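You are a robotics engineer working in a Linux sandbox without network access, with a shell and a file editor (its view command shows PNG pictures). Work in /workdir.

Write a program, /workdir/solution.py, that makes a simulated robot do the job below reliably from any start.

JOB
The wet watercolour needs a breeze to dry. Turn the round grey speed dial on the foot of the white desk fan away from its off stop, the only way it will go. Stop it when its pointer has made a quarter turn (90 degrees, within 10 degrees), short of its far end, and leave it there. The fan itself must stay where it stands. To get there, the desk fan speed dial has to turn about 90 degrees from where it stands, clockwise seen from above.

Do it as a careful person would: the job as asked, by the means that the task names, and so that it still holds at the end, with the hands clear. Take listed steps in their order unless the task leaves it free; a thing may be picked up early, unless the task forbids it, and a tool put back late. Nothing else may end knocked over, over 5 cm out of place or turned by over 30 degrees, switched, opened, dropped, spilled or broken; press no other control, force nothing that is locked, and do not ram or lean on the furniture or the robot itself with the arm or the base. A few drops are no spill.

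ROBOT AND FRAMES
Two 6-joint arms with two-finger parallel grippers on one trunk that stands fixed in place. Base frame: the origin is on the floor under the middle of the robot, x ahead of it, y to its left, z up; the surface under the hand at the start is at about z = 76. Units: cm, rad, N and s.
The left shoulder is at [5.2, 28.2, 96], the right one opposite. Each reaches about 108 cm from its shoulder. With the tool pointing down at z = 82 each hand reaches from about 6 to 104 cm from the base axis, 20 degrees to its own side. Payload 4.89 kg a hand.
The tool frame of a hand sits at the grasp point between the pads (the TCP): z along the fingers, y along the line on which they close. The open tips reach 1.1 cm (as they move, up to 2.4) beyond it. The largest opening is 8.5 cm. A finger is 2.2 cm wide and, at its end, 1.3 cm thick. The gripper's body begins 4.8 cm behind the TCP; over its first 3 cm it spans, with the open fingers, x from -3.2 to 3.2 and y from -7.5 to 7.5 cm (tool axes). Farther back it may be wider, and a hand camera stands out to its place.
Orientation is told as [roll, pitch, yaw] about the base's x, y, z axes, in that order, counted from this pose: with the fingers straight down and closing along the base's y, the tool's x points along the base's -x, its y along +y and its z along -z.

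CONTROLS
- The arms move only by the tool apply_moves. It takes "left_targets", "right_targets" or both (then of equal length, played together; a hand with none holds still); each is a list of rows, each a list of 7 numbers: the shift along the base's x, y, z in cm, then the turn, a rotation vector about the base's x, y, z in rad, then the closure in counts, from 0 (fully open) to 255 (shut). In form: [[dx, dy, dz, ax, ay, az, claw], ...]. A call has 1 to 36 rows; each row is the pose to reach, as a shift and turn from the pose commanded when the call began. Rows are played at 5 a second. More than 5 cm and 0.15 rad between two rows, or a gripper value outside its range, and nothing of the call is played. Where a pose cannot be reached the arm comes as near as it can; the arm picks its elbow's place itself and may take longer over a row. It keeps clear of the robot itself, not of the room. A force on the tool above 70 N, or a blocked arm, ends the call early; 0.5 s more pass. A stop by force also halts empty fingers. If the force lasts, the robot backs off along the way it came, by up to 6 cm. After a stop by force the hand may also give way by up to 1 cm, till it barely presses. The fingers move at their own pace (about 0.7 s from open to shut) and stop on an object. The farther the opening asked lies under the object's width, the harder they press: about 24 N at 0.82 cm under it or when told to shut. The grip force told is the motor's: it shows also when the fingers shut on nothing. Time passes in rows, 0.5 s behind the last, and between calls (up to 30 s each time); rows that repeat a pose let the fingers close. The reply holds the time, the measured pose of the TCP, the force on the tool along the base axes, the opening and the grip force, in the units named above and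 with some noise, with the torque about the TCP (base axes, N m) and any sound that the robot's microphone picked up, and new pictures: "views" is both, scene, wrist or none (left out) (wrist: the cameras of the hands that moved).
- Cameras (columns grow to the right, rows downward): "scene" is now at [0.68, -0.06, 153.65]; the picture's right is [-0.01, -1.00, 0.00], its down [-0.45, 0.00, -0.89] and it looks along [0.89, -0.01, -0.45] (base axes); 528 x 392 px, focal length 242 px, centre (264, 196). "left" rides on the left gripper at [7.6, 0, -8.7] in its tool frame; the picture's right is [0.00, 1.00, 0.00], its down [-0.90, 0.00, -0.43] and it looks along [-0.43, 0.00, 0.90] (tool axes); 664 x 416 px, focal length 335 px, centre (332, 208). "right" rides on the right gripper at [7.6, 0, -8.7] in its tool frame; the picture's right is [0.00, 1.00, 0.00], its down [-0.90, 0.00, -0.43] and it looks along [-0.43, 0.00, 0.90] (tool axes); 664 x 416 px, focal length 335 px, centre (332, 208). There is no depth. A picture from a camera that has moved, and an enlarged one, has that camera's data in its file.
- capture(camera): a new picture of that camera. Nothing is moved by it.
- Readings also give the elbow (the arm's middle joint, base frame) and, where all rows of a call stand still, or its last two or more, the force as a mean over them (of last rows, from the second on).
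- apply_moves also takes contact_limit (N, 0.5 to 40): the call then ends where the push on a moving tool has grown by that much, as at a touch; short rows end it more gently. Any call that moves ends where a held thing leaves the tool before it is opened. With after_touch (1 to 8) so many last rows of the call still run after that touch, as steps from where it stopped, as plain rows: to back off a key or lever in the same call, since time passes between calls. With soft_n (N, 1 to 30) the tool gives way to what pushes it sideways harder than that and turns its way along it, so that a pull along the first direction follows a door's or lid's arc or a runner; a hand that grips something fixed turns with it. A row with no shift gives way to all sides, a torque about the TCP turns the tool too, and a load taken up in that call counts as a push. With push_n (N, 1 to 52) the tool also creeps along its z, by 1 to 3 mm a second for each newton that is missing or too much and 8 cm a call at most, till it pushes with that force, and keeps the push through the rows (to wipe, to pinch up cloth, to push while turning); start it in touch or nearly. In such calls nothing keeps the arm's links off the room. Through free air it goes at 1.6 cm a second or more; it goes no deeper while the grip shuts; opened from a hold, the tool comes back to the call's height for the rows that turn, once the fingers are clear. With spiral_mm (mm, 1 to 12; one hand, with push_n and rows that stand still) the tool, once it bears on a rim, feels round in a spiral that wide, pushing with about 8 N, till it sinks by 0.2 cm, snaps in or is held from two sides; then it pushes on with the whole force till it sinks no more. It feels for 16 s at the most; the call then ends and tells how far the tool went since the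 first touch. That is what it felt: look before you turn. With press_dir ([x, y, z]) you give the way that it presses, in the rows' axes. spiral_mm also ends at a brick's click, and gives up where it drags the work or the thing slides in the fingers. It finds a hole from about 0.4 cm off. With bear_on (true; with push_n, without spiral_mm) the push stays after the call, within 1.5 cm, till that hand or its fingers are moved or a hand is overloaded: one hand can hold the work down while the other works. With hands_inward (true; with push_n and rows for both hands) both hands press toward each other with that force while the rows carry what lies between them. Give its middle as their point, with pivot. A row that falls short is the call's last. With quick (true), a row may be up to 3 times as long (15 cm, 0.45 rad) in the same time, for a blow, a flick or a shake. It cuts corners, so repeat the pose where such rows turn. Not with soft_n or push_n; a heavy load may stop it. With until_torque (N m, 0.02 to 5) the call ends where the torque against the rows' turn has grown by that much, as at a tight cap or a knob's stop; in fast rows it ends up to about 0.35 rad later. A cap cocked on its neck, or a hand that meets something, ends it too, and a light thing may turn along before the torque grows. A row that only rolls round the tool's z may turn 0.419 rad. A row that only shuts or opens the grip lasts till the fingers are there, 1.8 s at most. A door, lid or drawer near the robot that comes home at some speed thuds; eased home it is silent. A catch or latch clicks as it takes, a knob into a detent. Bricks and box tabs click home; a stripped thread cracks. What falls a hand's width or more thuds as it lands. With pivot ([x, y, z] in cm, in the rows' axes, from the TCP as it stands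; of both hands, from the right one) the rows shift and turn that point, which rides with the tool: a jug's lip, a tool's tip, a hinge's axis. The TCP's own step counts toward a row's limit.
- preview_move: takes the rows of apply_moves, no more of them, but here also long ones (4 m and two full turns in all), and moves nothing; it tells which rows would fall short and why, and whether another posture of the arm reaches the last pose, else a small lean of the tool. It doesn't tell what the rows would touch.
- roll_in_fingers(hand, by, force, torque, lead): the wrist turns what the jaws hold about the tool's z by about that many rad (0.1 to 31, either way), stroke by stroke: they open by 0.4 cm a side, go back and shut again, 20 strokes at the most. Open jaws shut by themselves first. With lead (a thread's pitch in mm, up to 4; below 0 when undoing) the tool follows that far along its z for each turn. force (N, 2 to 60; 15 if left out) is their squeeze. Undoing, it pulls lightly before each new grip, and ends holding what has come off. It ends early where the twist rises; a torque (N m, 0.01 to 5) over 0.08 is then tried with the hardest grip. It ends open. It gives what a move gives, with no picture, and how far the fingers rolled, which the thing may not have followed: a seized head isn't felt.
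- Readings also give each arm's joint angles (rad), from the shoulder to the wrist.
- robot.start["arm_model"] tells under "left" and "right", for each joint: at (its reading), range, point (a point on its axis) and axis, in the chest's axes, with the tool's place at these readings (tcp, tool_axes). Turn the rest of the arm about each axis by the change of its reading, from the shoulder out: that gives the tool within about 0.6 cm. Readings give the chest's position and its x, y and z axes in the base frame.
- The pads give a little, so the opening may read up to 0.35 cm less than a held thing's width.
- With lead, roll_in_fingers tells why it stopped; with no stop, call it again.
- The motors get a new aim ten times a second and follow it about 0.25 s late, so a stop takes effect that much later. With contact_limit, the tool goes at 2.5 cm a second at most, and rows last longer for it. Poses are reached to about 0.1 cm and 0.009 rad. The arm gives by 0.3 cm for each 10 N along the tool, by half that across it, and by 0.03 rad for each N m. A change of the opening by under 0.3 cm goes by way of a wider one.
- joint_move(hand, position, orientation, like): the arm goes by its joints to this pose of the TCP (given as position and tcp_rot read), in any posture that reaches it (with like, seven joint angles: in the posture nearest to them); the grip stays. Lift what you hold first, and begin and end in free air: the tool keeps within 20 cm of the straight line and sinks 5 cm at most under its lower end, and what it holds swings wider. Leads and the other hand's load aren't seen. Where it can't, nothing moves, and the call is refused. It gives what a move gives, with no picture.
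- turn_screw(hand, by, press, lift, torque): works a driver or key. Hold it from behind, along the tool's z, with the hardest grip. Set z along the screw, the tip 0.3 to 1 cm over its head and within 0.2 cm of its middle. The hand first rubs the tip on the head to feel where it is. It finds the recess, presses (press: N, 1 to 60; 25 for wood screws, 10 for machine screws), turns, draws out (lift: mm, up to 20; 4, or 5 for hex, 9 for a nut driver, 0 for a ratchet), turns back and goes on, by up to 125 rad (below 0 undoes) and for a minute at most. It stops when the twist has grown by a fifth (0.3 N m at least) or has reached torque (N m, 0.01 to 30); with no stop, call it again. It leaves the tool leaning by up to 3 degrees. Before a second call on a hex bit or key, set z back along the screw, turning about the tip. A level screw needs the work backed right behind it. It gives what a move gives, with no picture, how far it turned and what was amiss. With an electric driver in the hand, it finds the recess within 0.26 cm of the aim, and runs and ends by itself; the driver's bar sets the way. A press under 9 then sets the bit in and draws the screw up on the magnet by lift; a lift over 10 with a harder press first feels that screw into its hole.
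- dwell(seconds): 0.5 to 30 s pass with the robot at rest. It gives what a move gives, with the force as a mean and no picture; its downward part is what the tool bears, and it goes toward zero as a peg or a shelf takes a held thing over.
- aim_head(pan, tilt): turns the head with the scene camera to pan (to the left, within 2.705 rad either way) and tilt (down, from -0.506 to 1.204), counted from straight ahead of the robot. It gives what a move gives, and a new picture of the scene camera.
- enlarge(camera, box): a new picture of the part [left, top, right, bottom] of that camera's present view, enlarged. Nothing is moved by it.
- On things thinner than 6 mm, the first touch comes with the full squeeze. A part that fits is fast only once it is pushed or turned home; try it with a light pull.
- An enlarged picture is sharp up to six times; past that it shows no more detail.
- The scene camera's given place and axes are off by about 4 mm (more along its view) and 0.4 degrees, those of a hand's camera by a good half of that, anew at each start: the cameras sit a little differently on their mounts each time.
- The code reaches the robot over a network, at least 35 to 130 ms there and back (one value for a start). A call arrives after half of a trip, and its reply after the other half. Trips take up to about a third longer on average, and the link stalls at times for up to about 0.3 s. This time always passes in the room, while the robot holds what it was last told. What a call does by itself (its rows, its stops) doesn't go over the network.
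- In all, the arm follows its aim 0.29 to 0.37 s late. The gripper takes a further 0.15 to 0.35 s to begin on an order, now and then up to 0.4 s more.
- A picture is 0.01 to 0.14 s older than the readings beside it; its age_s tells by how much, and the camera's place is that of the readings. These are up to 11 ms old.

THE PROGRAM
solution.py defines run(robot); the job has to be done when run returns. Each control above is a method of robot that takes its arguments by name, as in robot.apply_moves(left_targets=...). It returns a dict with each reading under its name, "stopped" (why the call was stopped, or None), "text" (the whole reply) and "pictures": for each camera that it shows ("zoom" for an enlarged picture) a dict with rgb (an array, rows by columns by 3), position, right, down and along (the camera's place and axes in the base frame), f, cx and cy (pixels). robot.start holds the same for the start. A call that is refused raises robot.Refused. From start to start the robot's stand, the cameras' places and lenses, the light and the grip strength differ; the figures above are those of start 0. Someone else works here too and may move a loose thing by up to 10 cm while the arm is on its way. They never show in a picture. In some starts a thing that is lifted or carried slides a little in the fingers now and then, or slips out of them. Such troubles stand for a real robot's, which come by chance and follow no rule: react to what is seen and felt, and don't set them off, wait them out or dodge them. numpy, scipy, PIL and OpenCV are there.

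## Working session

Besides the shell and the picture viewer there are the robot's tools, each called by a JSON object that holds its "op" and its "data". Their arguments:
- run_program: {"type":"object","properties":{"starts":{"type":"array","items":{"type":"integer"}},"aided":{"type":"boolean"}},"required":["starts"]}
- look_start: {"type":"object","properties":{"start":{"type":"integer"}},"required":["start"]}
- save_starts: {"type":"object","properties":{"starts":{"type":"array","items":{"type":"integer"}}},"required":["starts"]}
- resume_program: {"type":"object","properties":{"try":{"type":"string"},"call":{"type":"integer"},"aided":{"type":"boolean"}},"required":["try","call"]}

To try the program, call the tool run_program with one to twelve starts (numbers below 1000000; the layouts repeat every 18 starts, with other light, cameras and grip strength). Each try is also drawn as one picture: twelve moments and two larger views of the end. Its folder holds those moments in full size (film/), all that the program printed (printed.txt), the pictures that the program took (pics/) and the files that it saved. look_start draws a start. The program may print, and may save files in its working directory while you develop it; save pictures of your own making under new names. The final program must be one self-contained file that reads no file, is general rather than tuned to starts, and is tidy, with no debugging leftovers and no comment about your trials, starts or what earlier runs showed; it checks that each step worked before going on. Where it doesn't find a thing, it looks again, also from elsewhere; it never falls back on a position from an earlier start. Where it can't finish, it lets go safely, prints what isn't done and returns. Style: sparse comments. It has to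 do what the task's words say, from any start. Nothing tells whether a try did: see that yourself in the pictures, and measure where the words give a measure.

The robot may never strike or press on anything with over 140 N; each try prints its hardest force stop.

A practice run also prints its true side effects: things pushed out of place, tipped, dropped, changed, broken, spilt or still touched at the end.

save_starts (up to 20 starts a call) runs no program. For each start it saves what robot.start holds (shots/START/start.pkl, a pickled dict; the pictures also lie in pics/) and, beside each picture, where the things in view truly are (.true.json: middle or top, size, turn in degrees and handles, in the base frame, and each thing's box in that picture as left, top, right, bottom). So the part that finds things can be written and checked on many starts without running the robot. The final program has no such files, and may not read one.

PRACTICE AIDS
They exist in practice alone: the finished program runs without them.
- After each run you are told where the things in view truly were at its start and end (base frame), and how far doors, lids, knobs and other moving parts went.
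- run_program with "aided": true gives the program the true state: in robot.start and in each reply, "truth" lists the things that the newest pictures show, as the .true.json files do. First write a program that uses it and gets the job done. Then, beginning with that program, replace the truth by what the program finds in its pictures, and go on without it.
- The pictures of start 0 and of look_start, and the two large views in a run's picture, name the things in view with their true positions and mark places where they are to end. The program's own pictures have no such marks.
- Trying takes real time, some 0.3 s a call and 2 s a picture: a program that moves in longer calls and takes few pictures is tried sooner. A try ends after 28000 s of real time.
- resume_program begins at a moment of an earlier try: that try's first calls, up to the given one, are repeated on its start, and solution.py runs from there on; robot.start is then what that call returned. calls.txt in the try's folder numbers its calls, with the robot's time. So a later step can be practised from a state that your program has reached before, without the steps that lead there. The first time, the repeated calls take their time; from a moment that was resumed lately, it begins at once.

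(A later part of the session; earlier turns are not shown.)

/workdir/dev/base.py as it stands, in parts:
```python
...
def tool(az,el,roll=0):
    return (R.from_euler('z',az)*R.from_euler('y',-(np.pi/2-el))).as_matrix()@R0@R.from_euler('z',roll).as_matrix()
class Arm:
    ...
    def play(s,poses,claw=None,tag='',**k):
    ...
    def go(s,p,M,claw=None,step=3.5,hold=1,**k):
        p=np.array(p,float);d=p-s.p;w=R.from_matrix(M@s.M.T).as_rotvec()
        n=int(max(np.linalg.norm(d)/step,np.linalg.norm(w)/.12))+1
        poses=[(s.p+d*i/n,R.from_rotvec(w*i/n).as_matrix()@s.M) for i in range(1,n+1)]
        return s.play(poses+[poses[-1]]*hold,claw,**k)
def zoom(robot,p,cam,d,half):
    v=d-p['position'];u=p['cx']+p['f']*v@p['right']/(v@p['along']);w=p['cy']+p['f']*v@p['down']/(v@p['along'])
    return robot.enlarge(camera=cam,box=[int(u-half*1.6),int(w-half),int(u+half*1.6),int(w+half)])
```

```bash
cd /workdir; sed -e "s/, ('cord[^)]*)//; s/, ('plug[^)]*)//" runs/005_start0/printed.txt | cut -c1-300; ls runs/005_start0/pics/*zoom.png
```

```text
 2.7 err [-0.06 -0.01  0.01] [-0.23 -0.09  0.11] F [0.0, -0.4, 0.1] T [-0.04, 0.02, 0.01] w 8.51 0.2 None [] [('dial', [86.8, 0.0, 80.7], 0.0), ('anes', [88.3, 0.0, 97.2], 0.0)]
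 5.0 err [-0.06  0.08  0.05] [ 0.13  0.04 -0.07] F [-0.8, -0.6, -0.3] T [-0.03, 0.02, 0.01] w 8.51 0.0 None [] [('dial', [86.8, 0.0, 80.7], 0.0), ('anes', [88.3, 0.0, 97.2], 0.0), (' fan', [93.4, 0.0, 91.9], None)]
 7.3 err [-0.05 -0.07  0.09] [-0.08 -0.01  0.15] F [-0.6, 0.3, 0.0] T [0.0, 0.0, 0.04] w 8.53 0.0 None [] [('dial', [86.8, 0.0, 80.7], 0.0), ('anes', [88.3, 0.0, 97.2], 0.0), (' fan', [93.4, 0.0, 91.9], None)]
pre 9.7 err [-0.07 -0.02  0.03] [0.02 0.13 0.11] F [-0.7, 0.0, 0.0] T [0.03, 0.04, -0.01] w 4.63 0.1 None [] [('dial', [86.8, 0.0, 80.7], 0.0), (' fan', [93.4, 0.0, 91.9], None), ('anes', [88.3, 0.0, 97.2], 0.0)]
in 13.6 err [ 0.04  0.01 -0.04] [ 0.   -0.    0.02] F [-0.1, -0.2, -0.5] T [0.0, 0.0, 0.0] w 4.63 0.0 None [] [('dial', [86.8, 0.0, 80.7], 0.0), (' fan', [93.4, 0.0, 91.9], None), ('anes', [88.3, 0.0, 97.2], 0.0)]
grip 15.6 err [ 0.03 -0.   -0.04] [ 0.   -0.    0.02] F [0.0, -0.9, -0.3] T [-0.02, -0.02, 0.01] w 3.05 23.8 None [] [('dial', [86.8, 0.0, 80.7], 0.0), (' fan', [93.4, 0.0, 91.9], None), ('anes', [88.3, 0.0, 97.2], -0.0)]
turn 18 17.0 err [ 0.04 -0.01 -0.04] [0.13 0.04 0.11] F [-0.7, -0.6, 0.1] T [-0.02, 0.0, -0.01] w 3.05 24.2 None [] [('dial', [86.8, 0.0, 80.7], 5.0), (' fan', [93.4, 0.0, 91.9], None), ('anes', [88.3, 0.0, 97.2], -0.0)]
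turn 12 18.3 err [ 0.04 -0.03 -0.02] [ 0.19 -0.08  0.11] F [0.1, -1.1, 0.9] T [0.07, -0.03, 0.01] w 3.05 23.4 None [] [('dial', [86.8, 0.0, 80.7], 9.8), (' fan', [93.4, 0.0, 91.9], None), ('anes', [88.3, 0.0, 97.2], -0.0)]
turn 8 19.6 err [ 0.04 -0.04 -0.02] [ 0.31 -0.08  0.26] F [-0.4, -0.2, -0.2] T [0.08, 0.0, -0.02] w 3.05 24.1 None [] [('dial', [86.8, 0.0, 80.7], 14.8), (' fan', [93.4, 0.0, 91.9], None), ('anes', [88.3, 0.0, 97.2], -0.0)]
turn 3 20.9 err [ 0.03 -0.02 -0.01] [ 0.17 -0.11 -0.15] F [-0.6, -0.3, 1.5] T [0.28, -0.01, 0.02] w 3.05 23.8 None [] [('dial', [86.8, 0.0, 80.7], 20.1), (' fan', [93.4, 0.0, 91.9], None), ('anes', [88.3, 0.0, 97.2], -0.0)]
turn -3 22.2 err [ 0.02 -0.01  0.  ] [ 0.29 -0.13  0.23] F [-0.3, -0.3, 0.5] T [0.08, 0.0, 0.06] w 3.05 23.6 None [] [('dial', [86.8, 0.0, 80.7], 24.8), (' fan', [93.4, 0.0, 91.9], None), ('anes', [88.3, 0.0, 97.2], -0.0)]
turn -7 23.5 err [ 0.01 -0.03  0.  ] [ 0.15 -0.14  0.06] F [0.3, 0.7, -0.7] T [0.21, 0.0, 0.02] w 3.05 23.9 None [] [('dial', [86.8, 0.0, 80.7], 30.0), (' fan', [93.4, 0.0, 91.9], None), ('anes', [88.3, 0.0, 97.2], -0.0)]
turn -12 24.8 err [ 0.01 -0.03  0.01] [ 0.2  -0.28  0.1 ] F [-0.9, 0.2, 0.1] T [0.05, -0.02, 0.0] w 3.05 23.9 None [] [('dial', [86.8, 0.0, 80.7], 35.0), (' fan', [93.4, 0.0, 91.9], None), ('anes', [88.3, 0.0, 97.2], -0.0)]
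turn -18 26.1 err [ 0.03 -0.04  0.  ] [ 0.28 -0.4  -0.21] F [0.2, -1.0, -0.2] T [0.28, -0.05, 0.02] w 3.05 23.5 None [] [('dial', [86.8, 0.0, 80.7], 40.3), (' fan', [93.4, 0.0, 91.9], None), ('anes', [88.3, 0.0, 97.2], 867.0)]
turn -22 27.3 err [ 0.03 -0.03  0.  ] [ 0.15 -0.07 -0.07] F [0.1, -0.4, 0.0] T [-0.03, -0.01, 0.02] w 3.05 23.8 None [] [('dial', [86.8, 0.0, 80.7], 45.2), (' fan', [93.4, 0.0, 91.9], None), ('anes', [88.3, 0.0, 97.2], 4120.6)]
open 29.5 err [ 0.03 -0.03  0.  ] [ 0.15 -0.07 -0.07] F [0.0, -0.6, 0.8] T [0.02, -0.01, 0.0] w 4.71 0.1 None [] [('dial', [86.8, 0.0, 80.7], 45.2), (' fan', [93.4, 0.0, 91.9], None), ('anes', [88.3, 0.0, 97.2], 9668.9)]
out 31.4 err [ 0.04 -0.04 -0.02] [ 0.15 -0.07 -0.07] F [0.0, -0.1, -0.5] T [-0.01, -0.01, -0.02] w 4.71 0.0 None [] [('dial', [86.8, 0.0, 80.7], 45.2), (' fan', [93.4, 0.0, 91.9], None), ('anes', [88.3, 0.0, 97.2], 14434.9)]
pre 33.7 err [ 0.04 -0.04 -0.07] [ 0.21 -0.17  0.09] F [-0.6, 0.5, -0.1] T [0.01, 0.0, 0.01] w 4.71 0.1 None [] [('dial', [86.8, 0.0, 80.7], 45.2), (' fan', [93.4, 0.0, 91.9], None), ('anes', [88.3, 0.0, 97.2], 20158.9)]
in 37.6 err [0.01 0.01 0.03] [ 0.21 -0.17 -0.02] F [0.2, 1.3, 1.3] T [-0.01, 0.03, 0.01] w 4.71 0.1 None [] [('dial', [86.8, 0.0, 80.7], 45.2), (' fan', [93.4, 0.0, 91.9], None), ('anes', [88.3, 0.0, 97.2], 29941.6)]
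grip 39.8 err [ 0.01 -0.    0.04] [ 0.21 -0.17  0.09] F [-0.6, -0.3, 0.7] T [-0.04, 0.12, 0.01] w 3.12 23.8 None [] [('dial', [86.8, 0.0, 80.7], 45.1), (' fan', [93.4, 0.0, 91.9], None), ('anes', [88.3, 0.0, 97.2], 35513.3)]
turn 18 41.2 err [ 0.01 -0.01  0.04] [ 0.24 -0.23  0.15] F [0.1, -0.2, -0.6] T [0.03, 0.09, -0.01] w 3.12 23.9 None [] [('dial', [86.8, 0.0, 80.7], 49.9), (' fan', [93.4, 0.0, 91.9], None), ('anes', [88.3, 0.0, 97.2], 39017.5)]
turn 12 42.5 err [ 0.03 -0.01  0.03] [ 0.35 -0.22 -0.16] F [0.1, -0.5, 0.2] T [0.1, -0.04, -0.02] w 3.12 23.5 None [] [('dial', [86.8, 0.0, 80.7], 55.2), (' fan', [93.4, 0.0, 91.9], None), ('anes', [88.3, 0.0, 97.2], 42269.5)]
turn 8 43.8 err [ 0.03 -0.02  0.03] [ 0.06 -0.17  0.05] F [0.3, -0.3, 0.6] T [0.04, 0.07, 0.0] w 3.12 24.2 None ['heard: click'] [('dial', [86.8, 0.0, 80.7], 59.8), (' fan', [93.4, 0.0, 91.9], None), ('anes', [88.3, 0.0, 97.2], 45521.5)]
turn 3 45.0 err [ 0.01 -0.03  0.05] [ 0.18 -0.28  0.26] F [0.4, -0.4, 0.8] T [0.11, -0.07, 0.02] w 3.12 23.8 None [] [('dial', [86.8, 0.0, 80.7], 64.6), (' fan', [93.4, 0.0, 91.9], None), ('anes', [88.3, 0.0, 97.2], 48748.1)]
turn -3 46.3 err [-0.   -0.03  0.06] [ 0.28 -0.25  0.12] F [3.8, 0.1, -0.5] T [-0.06, 0.04, 0.03] w 3.12 23.6 None [] [('dial', [86.8, 0.0, 80.7], 69.7), (' fan', [93.4, 0.0, 91.9], None), ('anes', [88.3, 0.0, 97.2], 51999.9)]
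turn -7 47.6 err [ 0.03 -0.02  0.04] [ 0.28 -0.39  0.18] F [-0.2, 0.4, 0.0] T [0.1, -0.03, 0.01] w 3.12 23.3 None [] [('dial', [86.8, 0.0, 80.7], 74.6), (' fan', [93.4, 0.0, 91.9], None), ('anes', [88.3, 0.0, 97.2], 55251.6)]
turn -12 48.9 err [ 0.01 -0.02  0.05] [ 0.13 -0.15 -0.16] F [-0.1, -0.3, -0.9] T [-0.1, -0.02, -0.02] w 3.12 24.0 None [] [('dial', [86.8, 0.0, 80.7], 79.8), (' fan', [93.4, 0.0, 91.9], None), ('anes', [88.3, 0.0, 97.2], 58478.1)]
turn -18 50.2 err [ 0.02 -0.04  0.06] [ 0.25 -0.2   0.33] F [-1.6, -0.4, -0.7] T [0.05, -0.01, -0.03] w 3.12 24.1 None [] [('dial', [86.8, 0.0, 80.7], 84.4), (' fan', [93.4, 0.0, 91.9], None), ('anes', [88.3, 0.0, 97.2], 61704.5)]
turn -22 51.5 err [ 0.02 -0.06  0.05] [ 0.34 -0.21  0.03] F [0.8, 0.7, -0.5] T [0.03, -0.06, 0.01] w 3.12 24.4 None [] [('dial', [86.8, 0.0, 80.7], 89.5), (' fan', [93.4, 0.0, 91.9], None), ('anes', [88.3, 0.0, 97.2], 64136.2)]
open 53.5 err [ 0.02 -0.05  0.05] [-0.21 -0.17  0.02] F [0.1, -0.9, 0.5] T [-0.02, 0.0, -0.02] w 4.68 0.1 None [] [('dial', [86.8, 0.0, 80.7], 89.5), (' fan', [93.4, 0.0, 91.9], None), ('anes', [88.3, 0.0, 97.2], 64894.4)]
out 55.4 err [-0.04  0.01  0.04] [-0.23 -0.22  0.02] F [0.8, -0.7, -0.1] T [0.0, 0.02, 0.01] w 4.68 0.0 None [] [('dial', [86.8, 0.0, 80.7], 89.5), (' fan', [93.4, 0.0, 91.9], None), ('anes', [88.3, 0.0, 97.2], 64909.8)]
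end 57.0 err [-0.01  0.    0.  ] [-0.07 -0.   -0.09] F [-0.2, 0.6, -0.3] T [0.0, 0.02, 0.04] w 4.68 0.1 None [] [('dial', [86.8, 0.0, 80.7], 89.5), (' fan', [93.4, 0.0, 91.9], None), ('anes', [88.3, 0.0, 97.2], 64909.8)]
end 63.9 err [-0.04  0.02 -0.02] [-0.07 -0.   -0.09] F [0.9, -0.3, -0.9] T [0.02, 0.01, 0.0] w 4.68 0.1 None [] [('dial', [86.8, 0.0, 80.7], 89.5), ('anes', [88.3, 0.0, 97.2], 64909.8), (' fan', [93.4, 0.0, 91.9], None)]
runs/005_start0/pics/009_zoom.png
runs/005_start0/pics/012_zoom.png
runs/005_start0/pics/025_zoom.png
runs/005_start0/pics/033_zoom.png
runs/005_start0/pics/036_zoom.png
runs/005_start0/pics/049_zoom.png
```

View /workdir/runs/005_start0/film.png

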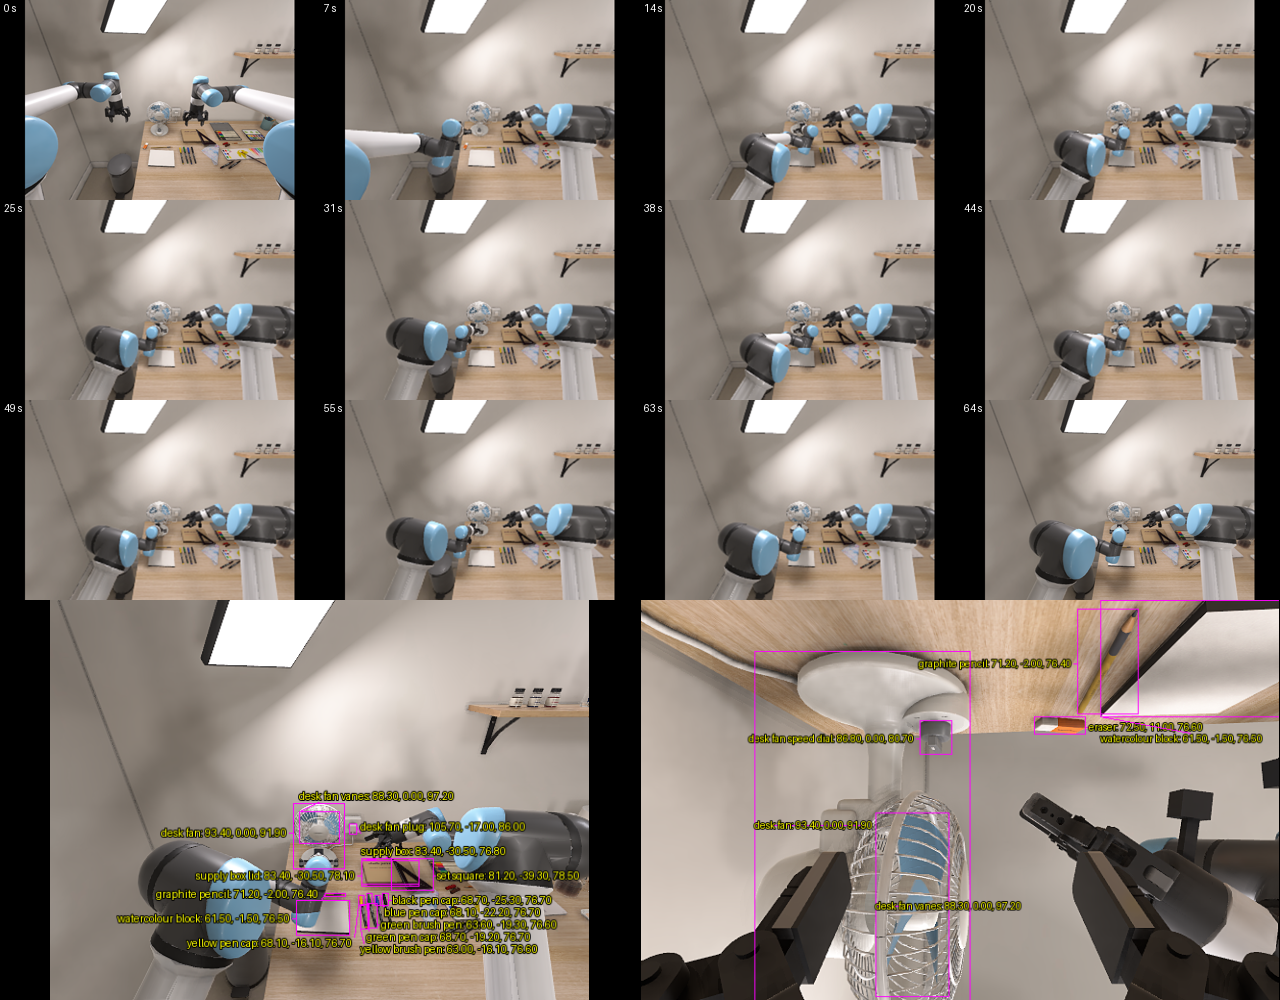

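```bash
cd /workdir; cp dev/base.py solution.py; cat >> solution.py <<'E'
def run(robot):
    r=robot.start
    d=np.array([t for t in r['truth'] if 'dial' in t['name']][0]['pivot'])
    L=Arm(robot,'left')
    el=np.radians(35)
    def pose(az,back=0):
        az=np.radians(az)
        M=tool(az,el);f=np.array([np.cos(az),np.sin(az),0])
        return d+f*(-0.75)+[0,0,2.62]-M[:,2]*back,M
    def state():
        r=robot.capture(camera='left')
        T={t['name']:t.get('now') for t in r['truth']}
        return r['t'] if 't' in r else None,T.get('desk fan speed dial'),T.get('desk fan vanes')
    def rate(n=1,s=2):
        a=state()
        for i in range(n):
            t=robot.dwell(seconds=s)['t'];b=state()
            print('   RATE t',t,'dial',b[1],'vanes',b[2],'per s %.0f'%((b[2]-a[2])/s));a=b
    L.go(d+[-25,12,20],tool(0,0.8))
    L.go(*pose(25,7),claw=115)
    L.go(*pose(25),step=1,contact_limit=6)
    L.play([pose(25)]*4,claw=200)
    L.play([pose(a) for a in np.linspace(25,-30,12)[1:]])
    L.play([pose(-30)]*4,claw=115)
    L.go(*pose(-30,7),step=1.5)
    rate(5,10)
    L.go(*pose(25,7),claw=115)
    L.go(*pose(25),step=1,contact_limit=6)
    L.play([pose(25)]*4,claw=200)
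    L.play([pose(a) for a in np.linspace(25,1,8)[1:]])
    rate(2)
    for a in range(-1,-25,-2):
        L.play([pose(a)]*2);rate(2)
    L.play([pose(a) for a in np.linspace(-23,-10,4)[1:]])
    L.play([pose(-10)]*4,claw=115)
    L.go(*pose(-10,7),step=1.5)
    rate(3,10)
E
```

```text
(no output)
```

{"op": "run_program", "data": {"starts": [0], "aided": true}}

```text
start 0: the program ran to its end; ended at 198 s after 109 calls; force stops 0; side effects: none; picture: runs/006_start0/film.png
truly, at the start (base frame, cm): desk fan speed dial middle [86.8, 0.0, 80.7], turned to 0.0 degrees (shut 0.0, open 120.0); blue brush pen middle [63.0, -22.1, 76.6], turned -94.0 degrees; green brush pen middle [63.6, -19.3, 76.6], turned -91.0 degrees; black brush pen middle [63.6, -25.1, 76.6], turned -94.0 degrees; blue pen cap middle [68.1, -22.2, 76.7], turned -94.0 degrees; yellow brush pen middle [63.0, -16.1, 76.6], turned -92.0 degrees; green pen cap middle [68.7, -19.2, 76.7], turned -91.0 degrees; black pen cap middle [68.7, -25.3, 76.7], turned -94.0 degrees; yellow pen cap middle [68.1, -16.1, 76.7], turned -92.0 degrees; desk fan vanes middle [88.3, 0.0, 97.2], turned to 0.0 degrees (shut 0.0, open 180.0); eraser middle [72.5, 11.0, 76.6], turned -20.0 degrees; stained paper towel middle [66.3, -40.2, 76.4]; watercolour block middle [61.5, -1.5, 76.5], turned -93.0 degrees; set square middle [81.2, -39.3, 78.5], turned -87.0 degrees; supply box lid middle [83.4, -30.5, 78.1], turned to -0.0 degrees (shut 0.0, open 125.0); graphite pencil middle [71.2, -2.0, 76.4], turned -178.0 degrees
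truly, at the end (base frame, cm): desk fan speed dial middle [86.8, 0.0, 80.7], turned to 95.4 degrees (shut 0.0, open 120.0); desk fan middle [93.4, 0.0, 91.9], turned -90.0 degrees; desk fan vanes middle [88.3, 0.0, 97.2], turned to 525408.9 degrees (shut 0.0, open 180.0); graphite pencil middle [71.2, -2.0, 76.4], turned -178.0 degrees; eraser middle [72.5, 11.0, 76.6], turned -20.0 degrees; watercolour block middle [61.5, -1.5, 76.5], turned -93.0 degrees; yellow pen cap middle [68.1, -16.1, 76.7], turned -92.0 degrees; green pen cap middle [68.7, -19.2, 76.7], turned -91.0 degrees; yellow brush pen middle [63.0, -16.1, 76.6], turned -92.0 degrees; desk fan cord middle [102.6, -11.5, 77.5]; blue pen cap middle [68.1, -22.2, 76.7], turned -94.0 degrees; green brush pen middle [63.6, -19.3, 76.6], turned -91.0 degrees; blue brush pen middle [63.0, -22.1, 76.6], turned -94.0 degrees; black brush pen middle [63.6, -25.1, 76.6], turned -94.0 degrees; black pen cap middle [68.7, -25.3, 76.7], turned -94.0 degrees; desk fan plug middle [105.7, -17.0, 86.0], turned -90.0 degrees
truly, parts that move: desk fan speed dial turns from 0 (shut) to 120 (open) degrees: 0 at the start, 0 to 108.5 on the way, 95.4 at the end; desk fan vanes turns from 0 (shut) to 180 (open) degrees: 0 at the start, 0 to 525409 on the way, 525409 at the end; supply box lid turns from 0 (shut) to 125 (open) degrees: -0 at the start, -0 to -0 on the way, -0 at the end
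, None), ('anes', [88.3, 0.0, 97.2], 269055.5), ('cord', [102.6, -11.5, 77.5], None), ('plug', [105.7, -17.0, 86.0], None)]
   RATE t 140.1 dial 102.7 vanes 280154.1 per s 5444
   RATE t 142.7 dial 102.7 vanes 291083.6 per s 5465
 143.8 err [-0.01 -0.02 -0.04] [-0.24 -0.1   0.21] F [-0.6, -3.4, -0.1] T [0.1, 0.13, 0.0] w 3.1 24.0 None [] [('dial', [86.8, 0.0, 80.7], 104.3), (' fan', [93.4, 0.0, 91.9], None), ('anes', [88.3, 0.0, 97.2], 295623.4), ('cord', [102.6, -11.5, 77.5], None), ('plug', [105.7, -17.0, 86.0], None)]
   RATE t 146.4 dial 104.3 vanes 306677.9 per s 5443
   RATE t 149.0 dial 104.3 vanes 317563.7 per s 5443
 150.1 err [-0.04  0.01 -0.02] [-0.22 -0.11 -0.03] F [1.0, -2.9, 0.0] T [-0.22, -0.02, -0.03] w 3.1 23.8 None [] [('dial', [86.8, 0.0, 80.7], 106.5), (' fan', [93.4, 0.0, 91.9], None), ('anes', [88.3, 0.0, 97.2], 322102.8), ('cord', [102.6, -11.5, 77.5], None), ('plug', [105.7, -17.0, 86.0], None)]
   RATE t 152.7 dial 106.5 vanes 333155.8 per s 5442
   RATE t 155.3 dial 106.5 vanes 344040.1 per s 5442
 156.4 err [-0.04  0.01 -0.02] [-0.2  -0.05 -0.04] F [-1.9, 0.3, -0.1] T [-0.03, -0.07, -0.04] w 3.1 23.9 None [] [('dial', [86.8, 0.0, 80.7], 108.5), (' fan', [93.4, 0.0, 91.9], None), ('anes', [88.3, 0.0, 97.2], 348578.6), ('cord', [102.6, -11.5, 77.5], None), ('plug', [105.7, -17.0, 86.0], None)]
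   RATE t 159.0 dial 108.5 vanes 359588.3 per s 5421
   RATE t 161.6 dial 108.5 vanes 370471.5 per s 5442
 162.9 err [-0.02 -0.   -0.03] [-0.24 -0.02 -0.36] F [-0.6, -2.9, -0.3] T [-0.21, -0.07, -0.03] w 3.1 23.6 None [] [('dial', [86.8, 0.0, 80.7], 95.8), (' fan', [93.4, 0.0, 91.9], None), ('anes', [88.3, 0.0, 97.2], 375891.9), ('cord', [102.6, -11.5, 77.5], None), ('plug', [105.7, -17.0, 86.0], None)]
 164.8 err [-0.01  0.03 -0.02] [-0.25 -0.08  0.16] F [-0.3, -0.9, -0.5] T [-0.01, -0.02, 0.01] w 4.62 0.1 None [] [('dial', [86.8, 0.0, 80.7], 95.4), (' fan', [93.4, 0.0, 91.9], None), ('anes', [88.3, 0.0, 97.2], 383791.2), ('cord', [102.6, -11.5, 77.5], None), ('plug', [105.7, -17.0, 86.0], None)]
 166.7 err [ 0.04  0.   -0.04] [-0.25 -0.08  0.16] F [0.3, -0.1, -0.4] T [-0.06, 0.0, 0.03] w 4.62 0.0 None [] [('dial', [86.8, 0.0, 80.7], 95.4), (' fan', [93.4, 0.0, 91.9], None), ('anes', [88.3, 0.0, 97.2], 391690.4), ('cord', [102.6, -11.5, 77.5], None), ('plug', [105.7, -17.0, 86.0], None)]
   RATE t 177.2 dial 95.4 vanes 436393.1 per s 4453
   RATE t 187.8 dial 95.4 vanes 480839.5 per s 4445
   RATE t 198.4 dial 95.4 vanes 525324.8 per s 4449
```

```bash
cd /workdir; grep -E "RATE|click|Error" runs/006_start0/printed.txt | cut -c1-200;  python3 - <<'E'
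from PIL import Image
import numpy as np,glob,cv2
a=[cv2.resize(np.array(Image.open(f).convert('RGB'))[::-1,::-1],(664,416)) for f in sorted(glob.glob('runs/005_start0/pics/*zoom.png'))]
Image.fromarray(np.vstack([np.hstack(a[:2]),np.hstack(a[2:4]),np.hstack(a[4:6])])).save('dev/a.png')
E
```

```text
 15.5 err [0.01 0.02 0.03] [-0.09 -0.28  0.07] F [-0.1, 0.1, -0.5] T [0.01, 0.03, 0.0] w 4.72 0.1 None ['heard: click'] [('dial', [86.8, 0.0, 80.7], 60.5), (' fan', [93.4, 0.0, 91.9], None), ('anes', 
   RATE t 28.0 dial 60.2 vanes 38589.0 per s 2670
   RATE t 38.6 dial 60.1 vanes 65309.0 per s 2672
   RATE t 49.2 dial 60.0 vanes 92025.5 per s 2672
   RATE t 59.8 dial 60.0 vanes 118714.8 per s 2669
   RATE t 70.3 dial 60.0 vanes 145403.1 per s 2669
   RATE t 83.3 dial 84.2 vanes 178012.8 per s 3263
   RATE t 85.9 dial 84.2 vanes 184514.6 per s 3251
   RATE t 89.6 dial 86.0 vanes 187944.1 per s 520
   RATE t 92.2 dial 86.0 vanes 187945.9 per s 1
   RATE t 95.9 dial 88.1 vanes 187945.9 per s 0
   RATE t 98.5 dial 88.1 vanes 187945.9 per s 0
   RATE t 102.2 dial 90.1 vanes 187945.9 per s 0
   RATE t 104.8 dial 90.2 vanes 187945.9 per s 0
   RATE t 108.5 dial 92.2 vanes 187945.9 per s 0
   RATE t 111.1 dial 92.2 vanes 187945.9 per s 0
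   RATE t 114.8 dial 94.2 vanes 187945.9 per s 0
   RATE t 117.4 dial 94.2 vanes 187945.9 per s 0
   RATE t 121.1 dial 96.3 vanes 200422.0 per s 5448
   RATE t 123.7 dial 96.3 vanes 211359.6 per s 5469
   RATE t 127.4 dial 98.4 vanes 227006.3 per s 5447
   RATE t 130.0 dial 98.4 vanes 237898.6 per s 5446
   RATE t 133.7 dial 100.6 vanes 253541.2 per s 5445
   RATE t 136.3 dial 100.6 vanes 264514.9 per s 5487
   RATE t 140.1 dial 102.7 vanes 280154.1 per s 5444
   RATE t 142.7 dial 102.7 vanes 291083.6 per s 5465
   RATE t 146.4 dial 104.3 vanes 306677.9 per s 5443
   RATE t 149.0 dial 104.3 vanes 317563.7 per s 5443
   RATE t 152.7 dial 106.5 vanes 333155.8 per s 5442
   RATE t 155.3 dial 106.5 vanes 344040.1 per s 5442
   RATE t 159.0 dial 108.5 vanes 359588.3 per s 5421
   RATE t 161.6 dial 108.5 vanes 370471.5 per s 5442
   RATE t 177.2 dial 95.4 vanes 436393.1 per s 4453
   RATE t 187.8 dial 95.4 vanes 480839.5 per s 4445
   RATE t 198.4 dial 95.4 vanes 525324.8 per s 4449
```

View /workdir/dev/a.png

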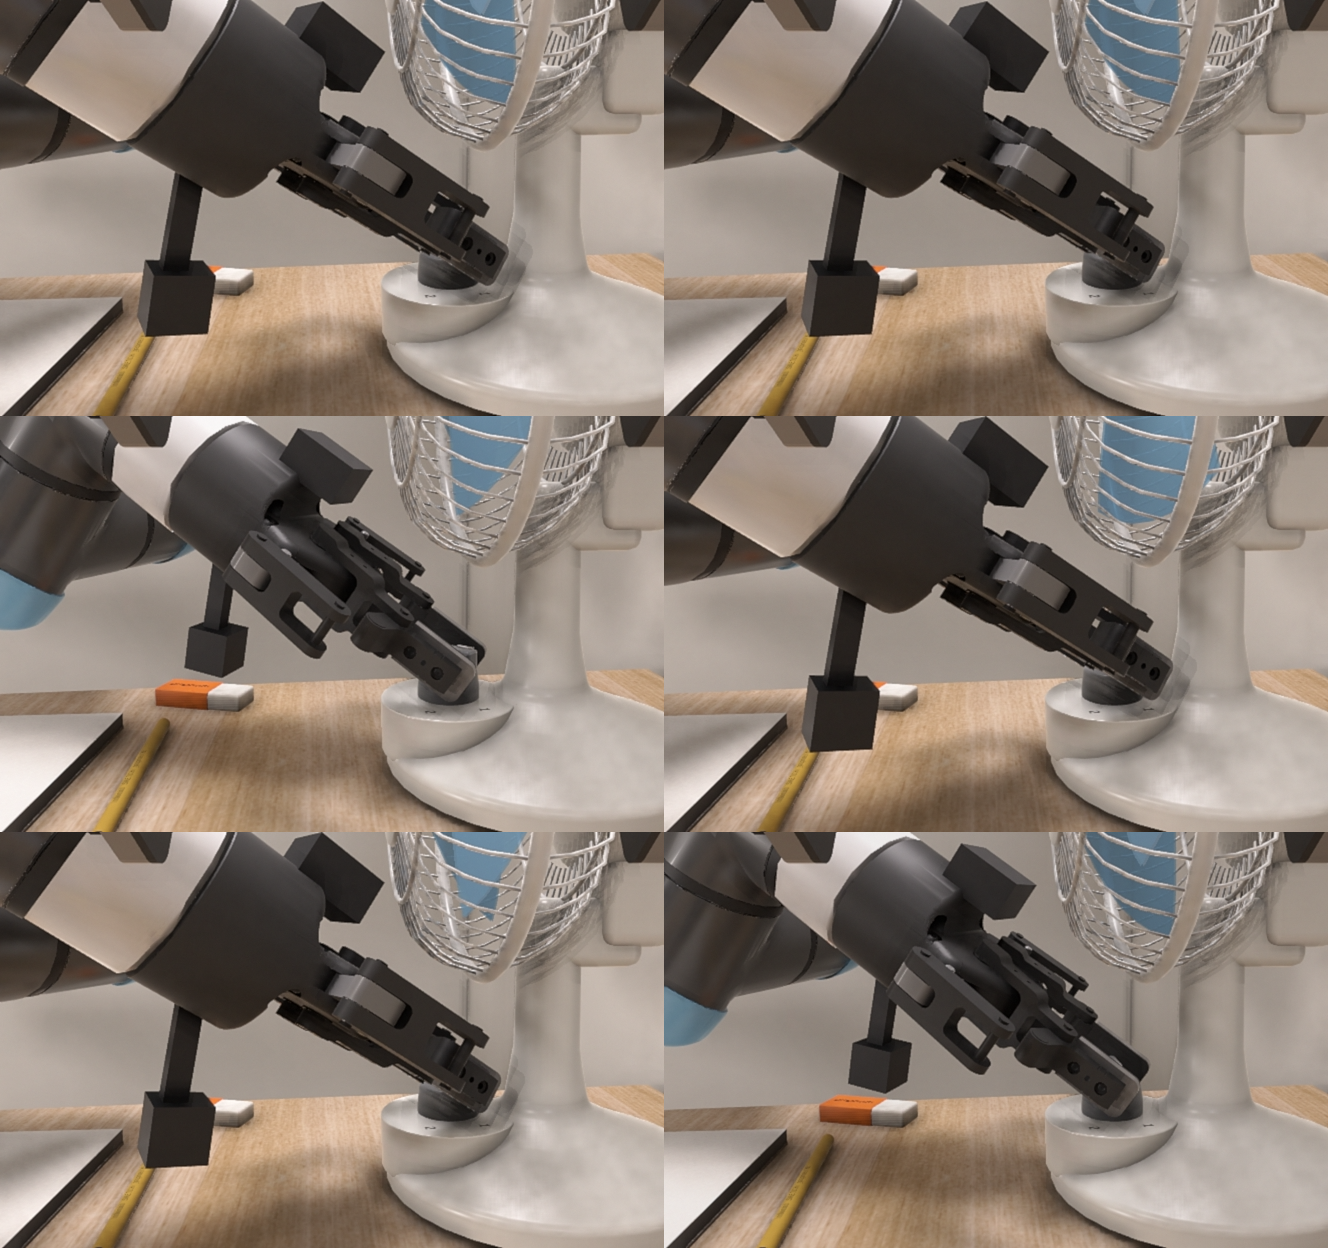

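```bash
cd /workdir; cp dev/base.py solution.py; cat >> solution.py <<'E'
def run(robot):
    r=robot.start
    rng=np.random.default_rng(int(r['left_position'][0]*100))
    log=[]
    def dial(r):
        T=[t for t in r['truth'] if 'dial' in t['name']]
        return T[0] if T else None
    def snap(cam,tag,mag,r=None):
        nonlocal d
        r=r or robot.capture(camera=cam)
        p=r['pictures'][cam]
        t=dial(r)
        if t: d=np.array(t['pivot'])
        v=d+[0,0,0.8]-p['position'];u=p['cx']+p['f']*v@p['right']/(v@p['along']);w=p['cy']+p['f']*v@p['down']/(v@p['along'])
        H,W=p['rgb'].shape[:2];a,b=W/mag/2,H/mag/2
        u=np.clip(u,a,W-a);w=np.clip(w,b,H-b)
        z=robot.enlarge(camera=cam,box=[int(u-a),int(w-b),int(u+a),int(w+b)])['pictures']['zoom']
        log.append(dict(tag=tag,full=p,zoom=z,truth=t,M=L.M,p=L.p))
    L=Arm(robot,'left')
    d=None
    r=robot.aim_head(pan=0,tilt=0.65)
    if dial(r) is None: d=np.array([91.8,0,79.6])
    snap('scene','scene',5,r)
    el=np.radians(35)
    def pose(az,back=0):
        az=np.radians(az)
        M=tool(az,el);f=np.array([np.cos(az),np.sin(az),0])
        return d+f*(-0.75)+[0,0,2.62]-M[:,2]*back,M
    def view(az,e,back,up):
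        az=np.radians(az);M=tool(az,np.radians(e));f=np.array([np.cos(az),np.sin(az),0])
        return d-f*back+[0,0,up]-M@[7.6,0,-8.7],M
    snap('left','far',5,L.go(*view(0,65,29,25),claw=115,views='wrist'))
    snap('left','near-',5,L.go(*view(-25,55,22,18),views='wrist'))
    snap('left','near+',5,L.go(*view(25,55,22,18),views='wrist'))
    a1=rng.uniform(40,56)
    for amt in (a1,rng.uniform(84,99)-a1):
        a=amt/2
        snap('left','pre',4,L.go(*pose(a,7),views='wrist'))
        snap('left','in',2.5,L.go(*pose(a),step=1,contact_limit=6,views='wrist'))
        L.play([pose(a)]*4,claw=200)
        L.play([pose(x) for x in np.linspace(a,-a,12)[1:]])
        L.play([pose(-a)]*4,claw=115)
        snap('left','out',4,L.go(*pose(-a,7),step=1.5,views='wrist'))
        snap('left','near0',5,L.go(*view(0,55,22,18),views='wrist'))
    pickle.dump(log,open('log.pkl','wb'))
E
```

```text
(no output)
```

{"op": "run_program", "data": {"starts": [1,2,3,4,5,6,7,8,9,10,11,12], "aided": true}}

```text
start 1: the program ran to its end; ended at 40 s after 30 calls; force stops 0; side effects: none; picture: runs/007_start1/film.png
truly, at the start (base frame, cm): desk fan speed dial middle [91.8, 5.0, 80.7], turned to 0.0 degrees (shut 0.0, open 120.0); eraser middle [77.5, 16.0, 76.6], turned -20.0 degrees; black brush pen middle [68.6, -20.1, 76.6], turned -94.0 degrees; blue brush pen middle [68.0, -17.1, 76.6], turned -94.0 degrees; green brush pen middle [68.6, -14.3, 76.6], turned -91.0 degrees; red brush pen middle [61.1, -41.3, 76.5], turned -156.0 degrees; yellow brush pen middle [68.0, -11.1, 76.6], turned -92.0 degrees
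truly, at the end (base frame, cm): desk fan speed dial middle [91.8, 5.0, 80.7], turned to 92.3 degrees (shut 0.0, open 120.0); desk fan vanes middle [93.3, 5.0, 97.2], turned to 42576.2 degrees (shut 0.0, open 180.0); desk fan middle [98.4, 5.0, 91.9], turned -90.0 degrees; graphite pencil middle [76.2, 3.0, 76.4], turned -178.0 degrees; eraser middle [77.5, 16.0, 76.6], turned -20.0 degrees; watercolour block middle [66.5, 3.5, 76.5], turned -93.0 degrees; yellow pen cap middle [73.1, -11.1, 76.7], turned -92.0 degrees; green pen cap middle [73.7, -14.2, 76.7], turned -91.0 degrees; yellow brush pen middle [68.0, -11.1, 76.6], turned -92.0 degrees; blue pen cap middle [73.1, -17.2, 76.7], turned -94.0 degrees; green brush pen middle [68.6, -14.3, 76.6], turned -91.0 degrees; blue brush pen middle [68.0, -17.1, 76.6], turned -94.0 degrees; black pen cap middle [73.7, -20.3, 76.7], turned -94.0 degrees; black brush pen middle [68.6, -20.1, 76.6], turned -94.0 degrees; desk fan cord middle [107.6, -6.5, 77.5]; desk fan plug middle [110.7, -12.0, 86.0], turned -90.0 degrees
truly, parts that move: desk fan speed dial turns from 0 (shut) to 120 (open) degrees: 0 at the start, 0 to 92.3 on the way, 92.3 at the end; desk fan vanes turns from 0 (shut) to 180 (open) degrees: 0 at the start, 0 to 42576.2 on the way, 42576.2 at the end; supply box lid turns from 0 (shut) to 125 (open) degrees: -0 at the start, -0 to -0 on the way, -0 at the end
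an', [98.4, 5.0, 91.9], None), ('anes', [93.3, 5.0, 97.2], 11232.4), ('cord', [107.6, -6.5, 77.5], None), ('plug', [110.7, -12.0, 86.0], None)]
 24.4 err [-0.04  0.1  -0.02] [-0.09 -0.01 -0.07] F [-0.2, -0.3, 0.2] T [0.03, -0.01, 0.0] w 4.74 0.1 None [] [('dial', [91.8, 5.0, 80.7], 60.4), ('anes', [93.3, 5.0, 97.2], 16149.7), (' fan', [98.4, 5.0, 91.9], None), ('cord', [107.6, -6.5, 77.5], None), ('plug', [110.7, -12.0, 86.0], None)]
 26.2 err [0.02 0.1  0.01] [ 0.19 -0.07  0.09] F [-0.6, 0.0, -0.6] T [0.01, 0.03, 0.01] w 4.74 0.0 None [] [('dial', [91.8, 5.0, 80.7], 60.3), (' fan', [98.4, 5.0, 91.9], None), ('anes', [93.3, 5.0, 97.2], 20612.7), ('cord', [107.6, -6.5, 77.5], None), ('plug', [110.7, -12.0, 86.0], None)]
 30.0 err [-0.03  0.05 -0.02] [ 0.17 -0.13  0.04] F [0.2, 0.3, 0.2] T [-0.04, -0.02, -0.03] w 4.74 0.1 None [] [('dial', [91.8, 5.0, 80.7], 60.3), (' fan', [98.4, 5.0, 91.9], None), ('anes', [93.3, 5.0, 97.2], 30118.1), ('cord', [107.6, -6.5, 77.5], None), ('plug', [110.7, -12.0, 86.0], None)]
 31.9 err [-0.02 -0.03  0.  ] [ 0.11 -0.15 -0.05] F [0.9, -3.3, 0.8] T [0.08, 0.03, -0.02] w 3.14 26.7 None [] [('dial', [91.8, 5.0, 80.7], 60.3), (' fan', [98.4, 5.0, 91.9], None), ('anes', [93.3, 5.0, 97.2], 35034.3), ('cord', [107.6, -6.5, 77.5], None), ('plug', [110.7, -12.0, 86.0], None)]
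 34.8 err [-0.03 -0.03  0.01] [ 0.13 -0.16  0.21] F [0.2, -0.4, -0.4] T [-0.02, -0.11, 0.02] w 3.14 26.6 None [] [('dial', [91.8, 5.0, 80.7], 92.3), (' fan', [98.4, 5.0, 91.9], None), ('anes', [93.3, 5.0, 97.2], 41665.4), ('cord', [107.6, -6.5, 77.5], None), ('plug', [110.7, -12.0, 86.0], None)]
 36.7 err [-0.03  0.01 -0.01] [ 0.13 -0.16  0.21] F [-0.3, -0.1, -0.1] T [-0.02, 0.01, -0.02] w 4.68 0.1 None [] [('dial', [91.8, 5.0, 80.7], 92.3), (' fan', [98.4, 5.0, 91.9], None), ('anes', [93.3, 5.0, 97.2], 42540.4), ('cord', [107.6, -6.5, 77.5], None), ('plug', [110.7, -12.0, 86.0], None)]
 38.6 err [-0.05  0.06  0.  ] [ 0.13 -0.16  0.21] F [0.1, 0.0, -0.4] T [-0.02, 0.0, -0.01] w 4.68 0.1 None [] [('dial', [91.8, 5.0, 80.7], 92.3), (' fan', [98.4, 5.0, 91.9], None), ('anes', [93.3, 5.0, 97.2], 42576.2), ('cord', [107.6, -6.5, 77.5], None), ('plug', [110.7, -12.0, 86.0], None)]
 40.3 err [-0.08 -0.02  0.02] [-0.09 -0.18 -0.07] F [0.6, 0.0, 0.2] T [0.03, -0.03, 0.01] w 4.68 0.0 None [] [('dial', [91.8, 5.0, 80.7], 92.3), ('anes', [93.3, 5.0, 97.2], 42576.2), (' fan', [98.4, 5.0, 91.9], None), ('cord', [107.6, -6.5, 77.5], None), ('plug', [110.7, -12.0, 86.0], None)]

start 2: the program ran to its end; ended at 44 s after 30 calls; force stops 0; side effects: none; picture: runs/007_start2/film.png
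truly, at the start (base frame, cm): desk fan speed dial middle [91.8, 0.0, 80.7], turned to 0.0 degrees (shut 0.0, open 120.0); blue brush pen middle [68.0, -22.1, 76.6], turned -94.0 degrees; black brush pen middle [68.6, -25.1, 76.6], turned -94.0 degrees; green brush pen middle [68.6, -19.3, 76.6], turned -91.0 degrees; yellow brush pen middle [68.0, -16.1, 76.6], turned -92.0 degrees; blue pen cap middle [73.1, -22.2, 76.7], turned -94.0 degrees; black pen cap middle [73.7, -25.3, 76.7], turned -94.0 degrees; green pen cap middle [73.7, -19.2, 76.7], turned -91.0 degrees; yellow pen cap middle [73.1, -16.1, 76.7], turned -92.0 degrees; stained paper towel middle [71.3, -40.2, 76.4]; watercolour block middle [66.5, -1.5, 76.5], turned -93.0 degrees; red brush pen middle [61.1, -46.3, 76.5], turned -156.0 degrees; set square middle [86.2, -39.3, 78.5], turned -87.0 degrees; desk fan vanes middle [93.3, 0.0, 97.2], turned to 0.0 degrees (shut 0.0, open 180.0); supply box lid middle [88.4, -30.5, 78.1], turned to -0.0 degrees (shut 0.0, open 125.0); graphite pencil middle [76.2, -2.0, 76.4], turned -178.0 degrees
truly, at the end (base frame, cm): desk fan speed dial middle [91.8, 0.0, 80.7], turned to 92.6 degrees (shut 0.0, open 120.0); desk fan vanes middle [93.3, 0.0, 97.2], turned to 47012.7 degrees (shut 0.0, open 180.0); graphite pencil middle [76.2, -2.0, 76.4], turned -178.0 degrees; desk fan middle [98.4, 0.0, 91.9], turned -90.0 degrees; eraser middle [77.5, 11.0, 76.6], turned -20.0 degrees; watercolour block middle [66.5, -1.5, 76.5], turned -93.0 degrees; yellow pen cap middle [73.1, -16.1, 76.7], turned -92.0 degrees; green pen cap middle [73.7, -19.2, 76.7], turned -91.0 degrees; yellow brush pen middle [68.0, -16.1, 76.6], turned -92.0 degrees; green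 brush pen middle [68.6, -19.3, 76.6], turned -91.0 degrees; blue pen cap middle [73.1, -22.2, 76.7], turned -94.0 degrees; blue brush pen middle [68.0, -22.1, 76.6], turned -94.0 degrees; black pen cap middle [73.7, -25.3, 76.7], turned -94.0 degrees; black brush pen middle [68.6, -25.1, 76.6], turned -94.0 degrees; desk fan cord middle [107.6, -11.5, 77.5]; desk fan plug middle [110.7, -17.0, 86.0], turned -90.0 degrees
truly, parts that move: desk fan speed dial turns from 0 (shut) to 120 (open) degrees: 0 at the start, 0 to 92.6 on the way, 92.6 at the end; desk fan vanes turns from 0 (shut) to 180 (open) degrees: 0 at the start, 0 to 47012.7 on the way, 47012.7 at the end; supply box lid turns from 0 (shut) to 125 (open) degrees: -0 at the start, -0 to -0 on the way, -0 at the end
 None), ('anes', [93.3, 0.0, 97.2], 12896.7), ('cord', [107.6, -11.5, 77.5], None), ('plug', [110.7, -17.0, 86.0], None)]
 26.6 err [-0.08  0.08 -0.01] [-0.23  0.11 -0.05] F [-0.6, 0.0, -0.6] T [0.01, 0.03, 0.03] w 4.66 0.1 None [] [('dial', [91.8, 0.0, 80.7], 48.1), ('anes', [93.3, 0.0, 97.2], 18267.8), (' fan', [98.4, 0.0, 91.9], None), ('cord', [107.6, -11.5, 77.5], None), ('plug', [110.7, -17.0, 86.0], None)]
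 28.8 err [0.02 0.07 0.04] [ 0.01 -0.19 -0.14] F [-0.7, 0.2, -0.7] T [-0.03, 0.01, -0.05] w 4.66 0.0 None [] [('dial', [91.8, 0.0, 80.7], 48.1), (' fan', [98.4, 0.0, 91.9], None), ('anes', [93.3, 0.0, 97.2], 23638.4), ('cord', [107.6, -11.5, 77.5], None), ('plug', [110.7, -17.0, 86.0], None)]
 32.7 err [-0.06  0.04 -0.01] [ 0.09 -0.22 -0.1 ] F [-0.2, 0.1, 0.8] T [-0.01, 0.03, 0.01] w 4.66 0.0 None [] [('dial', [91.8, 0.0, 80.7], 48.2), (' fan', [98.4, 0.0, 91.9], None), ('anes', [93.3, 0.0, 97.2], 33546.8), ('cord', [107.6, -11.5, 77.5], None), ('plug', [110.7, -17.0, 86.0], None)]
 34.8 err [-0.05 -0.01 -0.01] [-0.02 -0.13 -0.14] F [0.4, -1.6, 0.7] T [-0.08, -0.1, 0.02] w 3.14 22.6 None [] [('dial', [91.8, 0.0, 80.7], 48.3), (' fan', [98.4, 0.0, 91.9], None), ('anes', [93.3, 0.0, 97.2], 38941.9), ('cord', [107.6, -11.5, 77.5], None), ('plug', [110.7, -17.0, 86.0], None)]
 37.9 err [-0.03 -0.01 -0.02] [ 0.17 -0.2   0.03] F [-1.1, -1.8, -0.5] T [0.09, -0.12, -0.02] w 3.14 22.8 None ['heard: click'] [('dial', [91.8, 0.0, 80.7], 92.6), (' fan', [98.4, 0.0, 91.9], None), ('anes', [93.3, 0.0, 97.2], 46124.5), ('cord', [107.6, -11.5, 77.5], None), ('plug', [110.7, -17.0, 86.0], None)]
 39.9 err [-0.03 -0.01 -0.02] [ 0.21 -0.09 -0.03] F [0.3, 0.1, 0.3] T [-0.01, 0.0, -0.02] w 4.72 0.1 None [] [('dial', [91.8, 0.0, 80.7], 92.6), (' fan', [98.4, 0.0, 91.9], None), ('anes', [93.3, 0.0, 97.2], 46990.6), ('cord', [107.6, -11.5, 77.5], None), ('plug', [110.7, -17.0, 86.0], None)]
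 41.9 err [-0.06  0.04  0.04] [ 0.21 -0.09 -0.03] F [0.2, -0.3, -0.5] T [-0.01, 0.02, 0.02] w 4.72 0.1 None [] [('dial', [91.8, 0.0, 80.7], 92.6), (' fan', [98.4, 0.0, 91.9], None), ('anes', [93.3, 0.0, 97.2], 47012.7), ('cord', [107.6, -11.5, 77.5], None), ('plug', [110.7, -17.0, 86.0], None)]
 44.1 err [-0.22 -0.05 -0.01] [ 0.19 -0.01 -0.1 ] F [0.0, 0.7, 0.3] T [0.01, -0.02, -0.01] w 4.72 0.0 None [] [('dial', [91.8, 0.0, 80.7], 92.6), ('anes', [93.3, 0.0, 97.2], 47012.7), (' fan', [98.4, 0.0, 91.9], None), ('cord', [107.6, -11.5, 77.5], None), ('plug', [110.7, -17.0, 86.0], None)]

start 3: the program ran to its end; ended at 40 s after 30 calls; force stops 0; side effects: none; picture: runs/007_start3/film.png
truly, at the start (base frame, cm): desk fan speed dial middle [86.8, 0.0, 80.7], turned to 0.0 degrees (shut 0.0, open 120.0); eraser middle [72.5, 11.0, 76.6], turned -20.0 degrees; yellow brush pen middle [63.0, -16.1, 76.6], turned -92.0 degrees; green brush pen middle [63.6, -19.3, 76.6], turned -91.0 degrees; blue brush pen middle [63.0, -22.1, 76.6], turned -94.0 degrees; black brush pen middle [63.6, -25.1, 76.6], turned -94.0 degrees; desk fan vanes middle [88.3, 0.0, 97.2], turned to 0.0 degrees (shut 0.0, open 180.0); yellow pen cap middle [68.1, -16.0, 76.7], turned -92.0 degrees; green pen cap middle [68.7, -19.2, 76.7], turned -91.0 degrees; blue pen cap middle [68.1, -22.2, 76.7], turned -94.0 degrees; black pen cap middle [68.7, -25.3, 76.7], turned -94.0 degrees; watercolour block middle [61.5, -1.5, 76.5], turned -93.0 degrees; graphite pencil middle [71.2, -2.0, 76.4], turned -178.0 degrees
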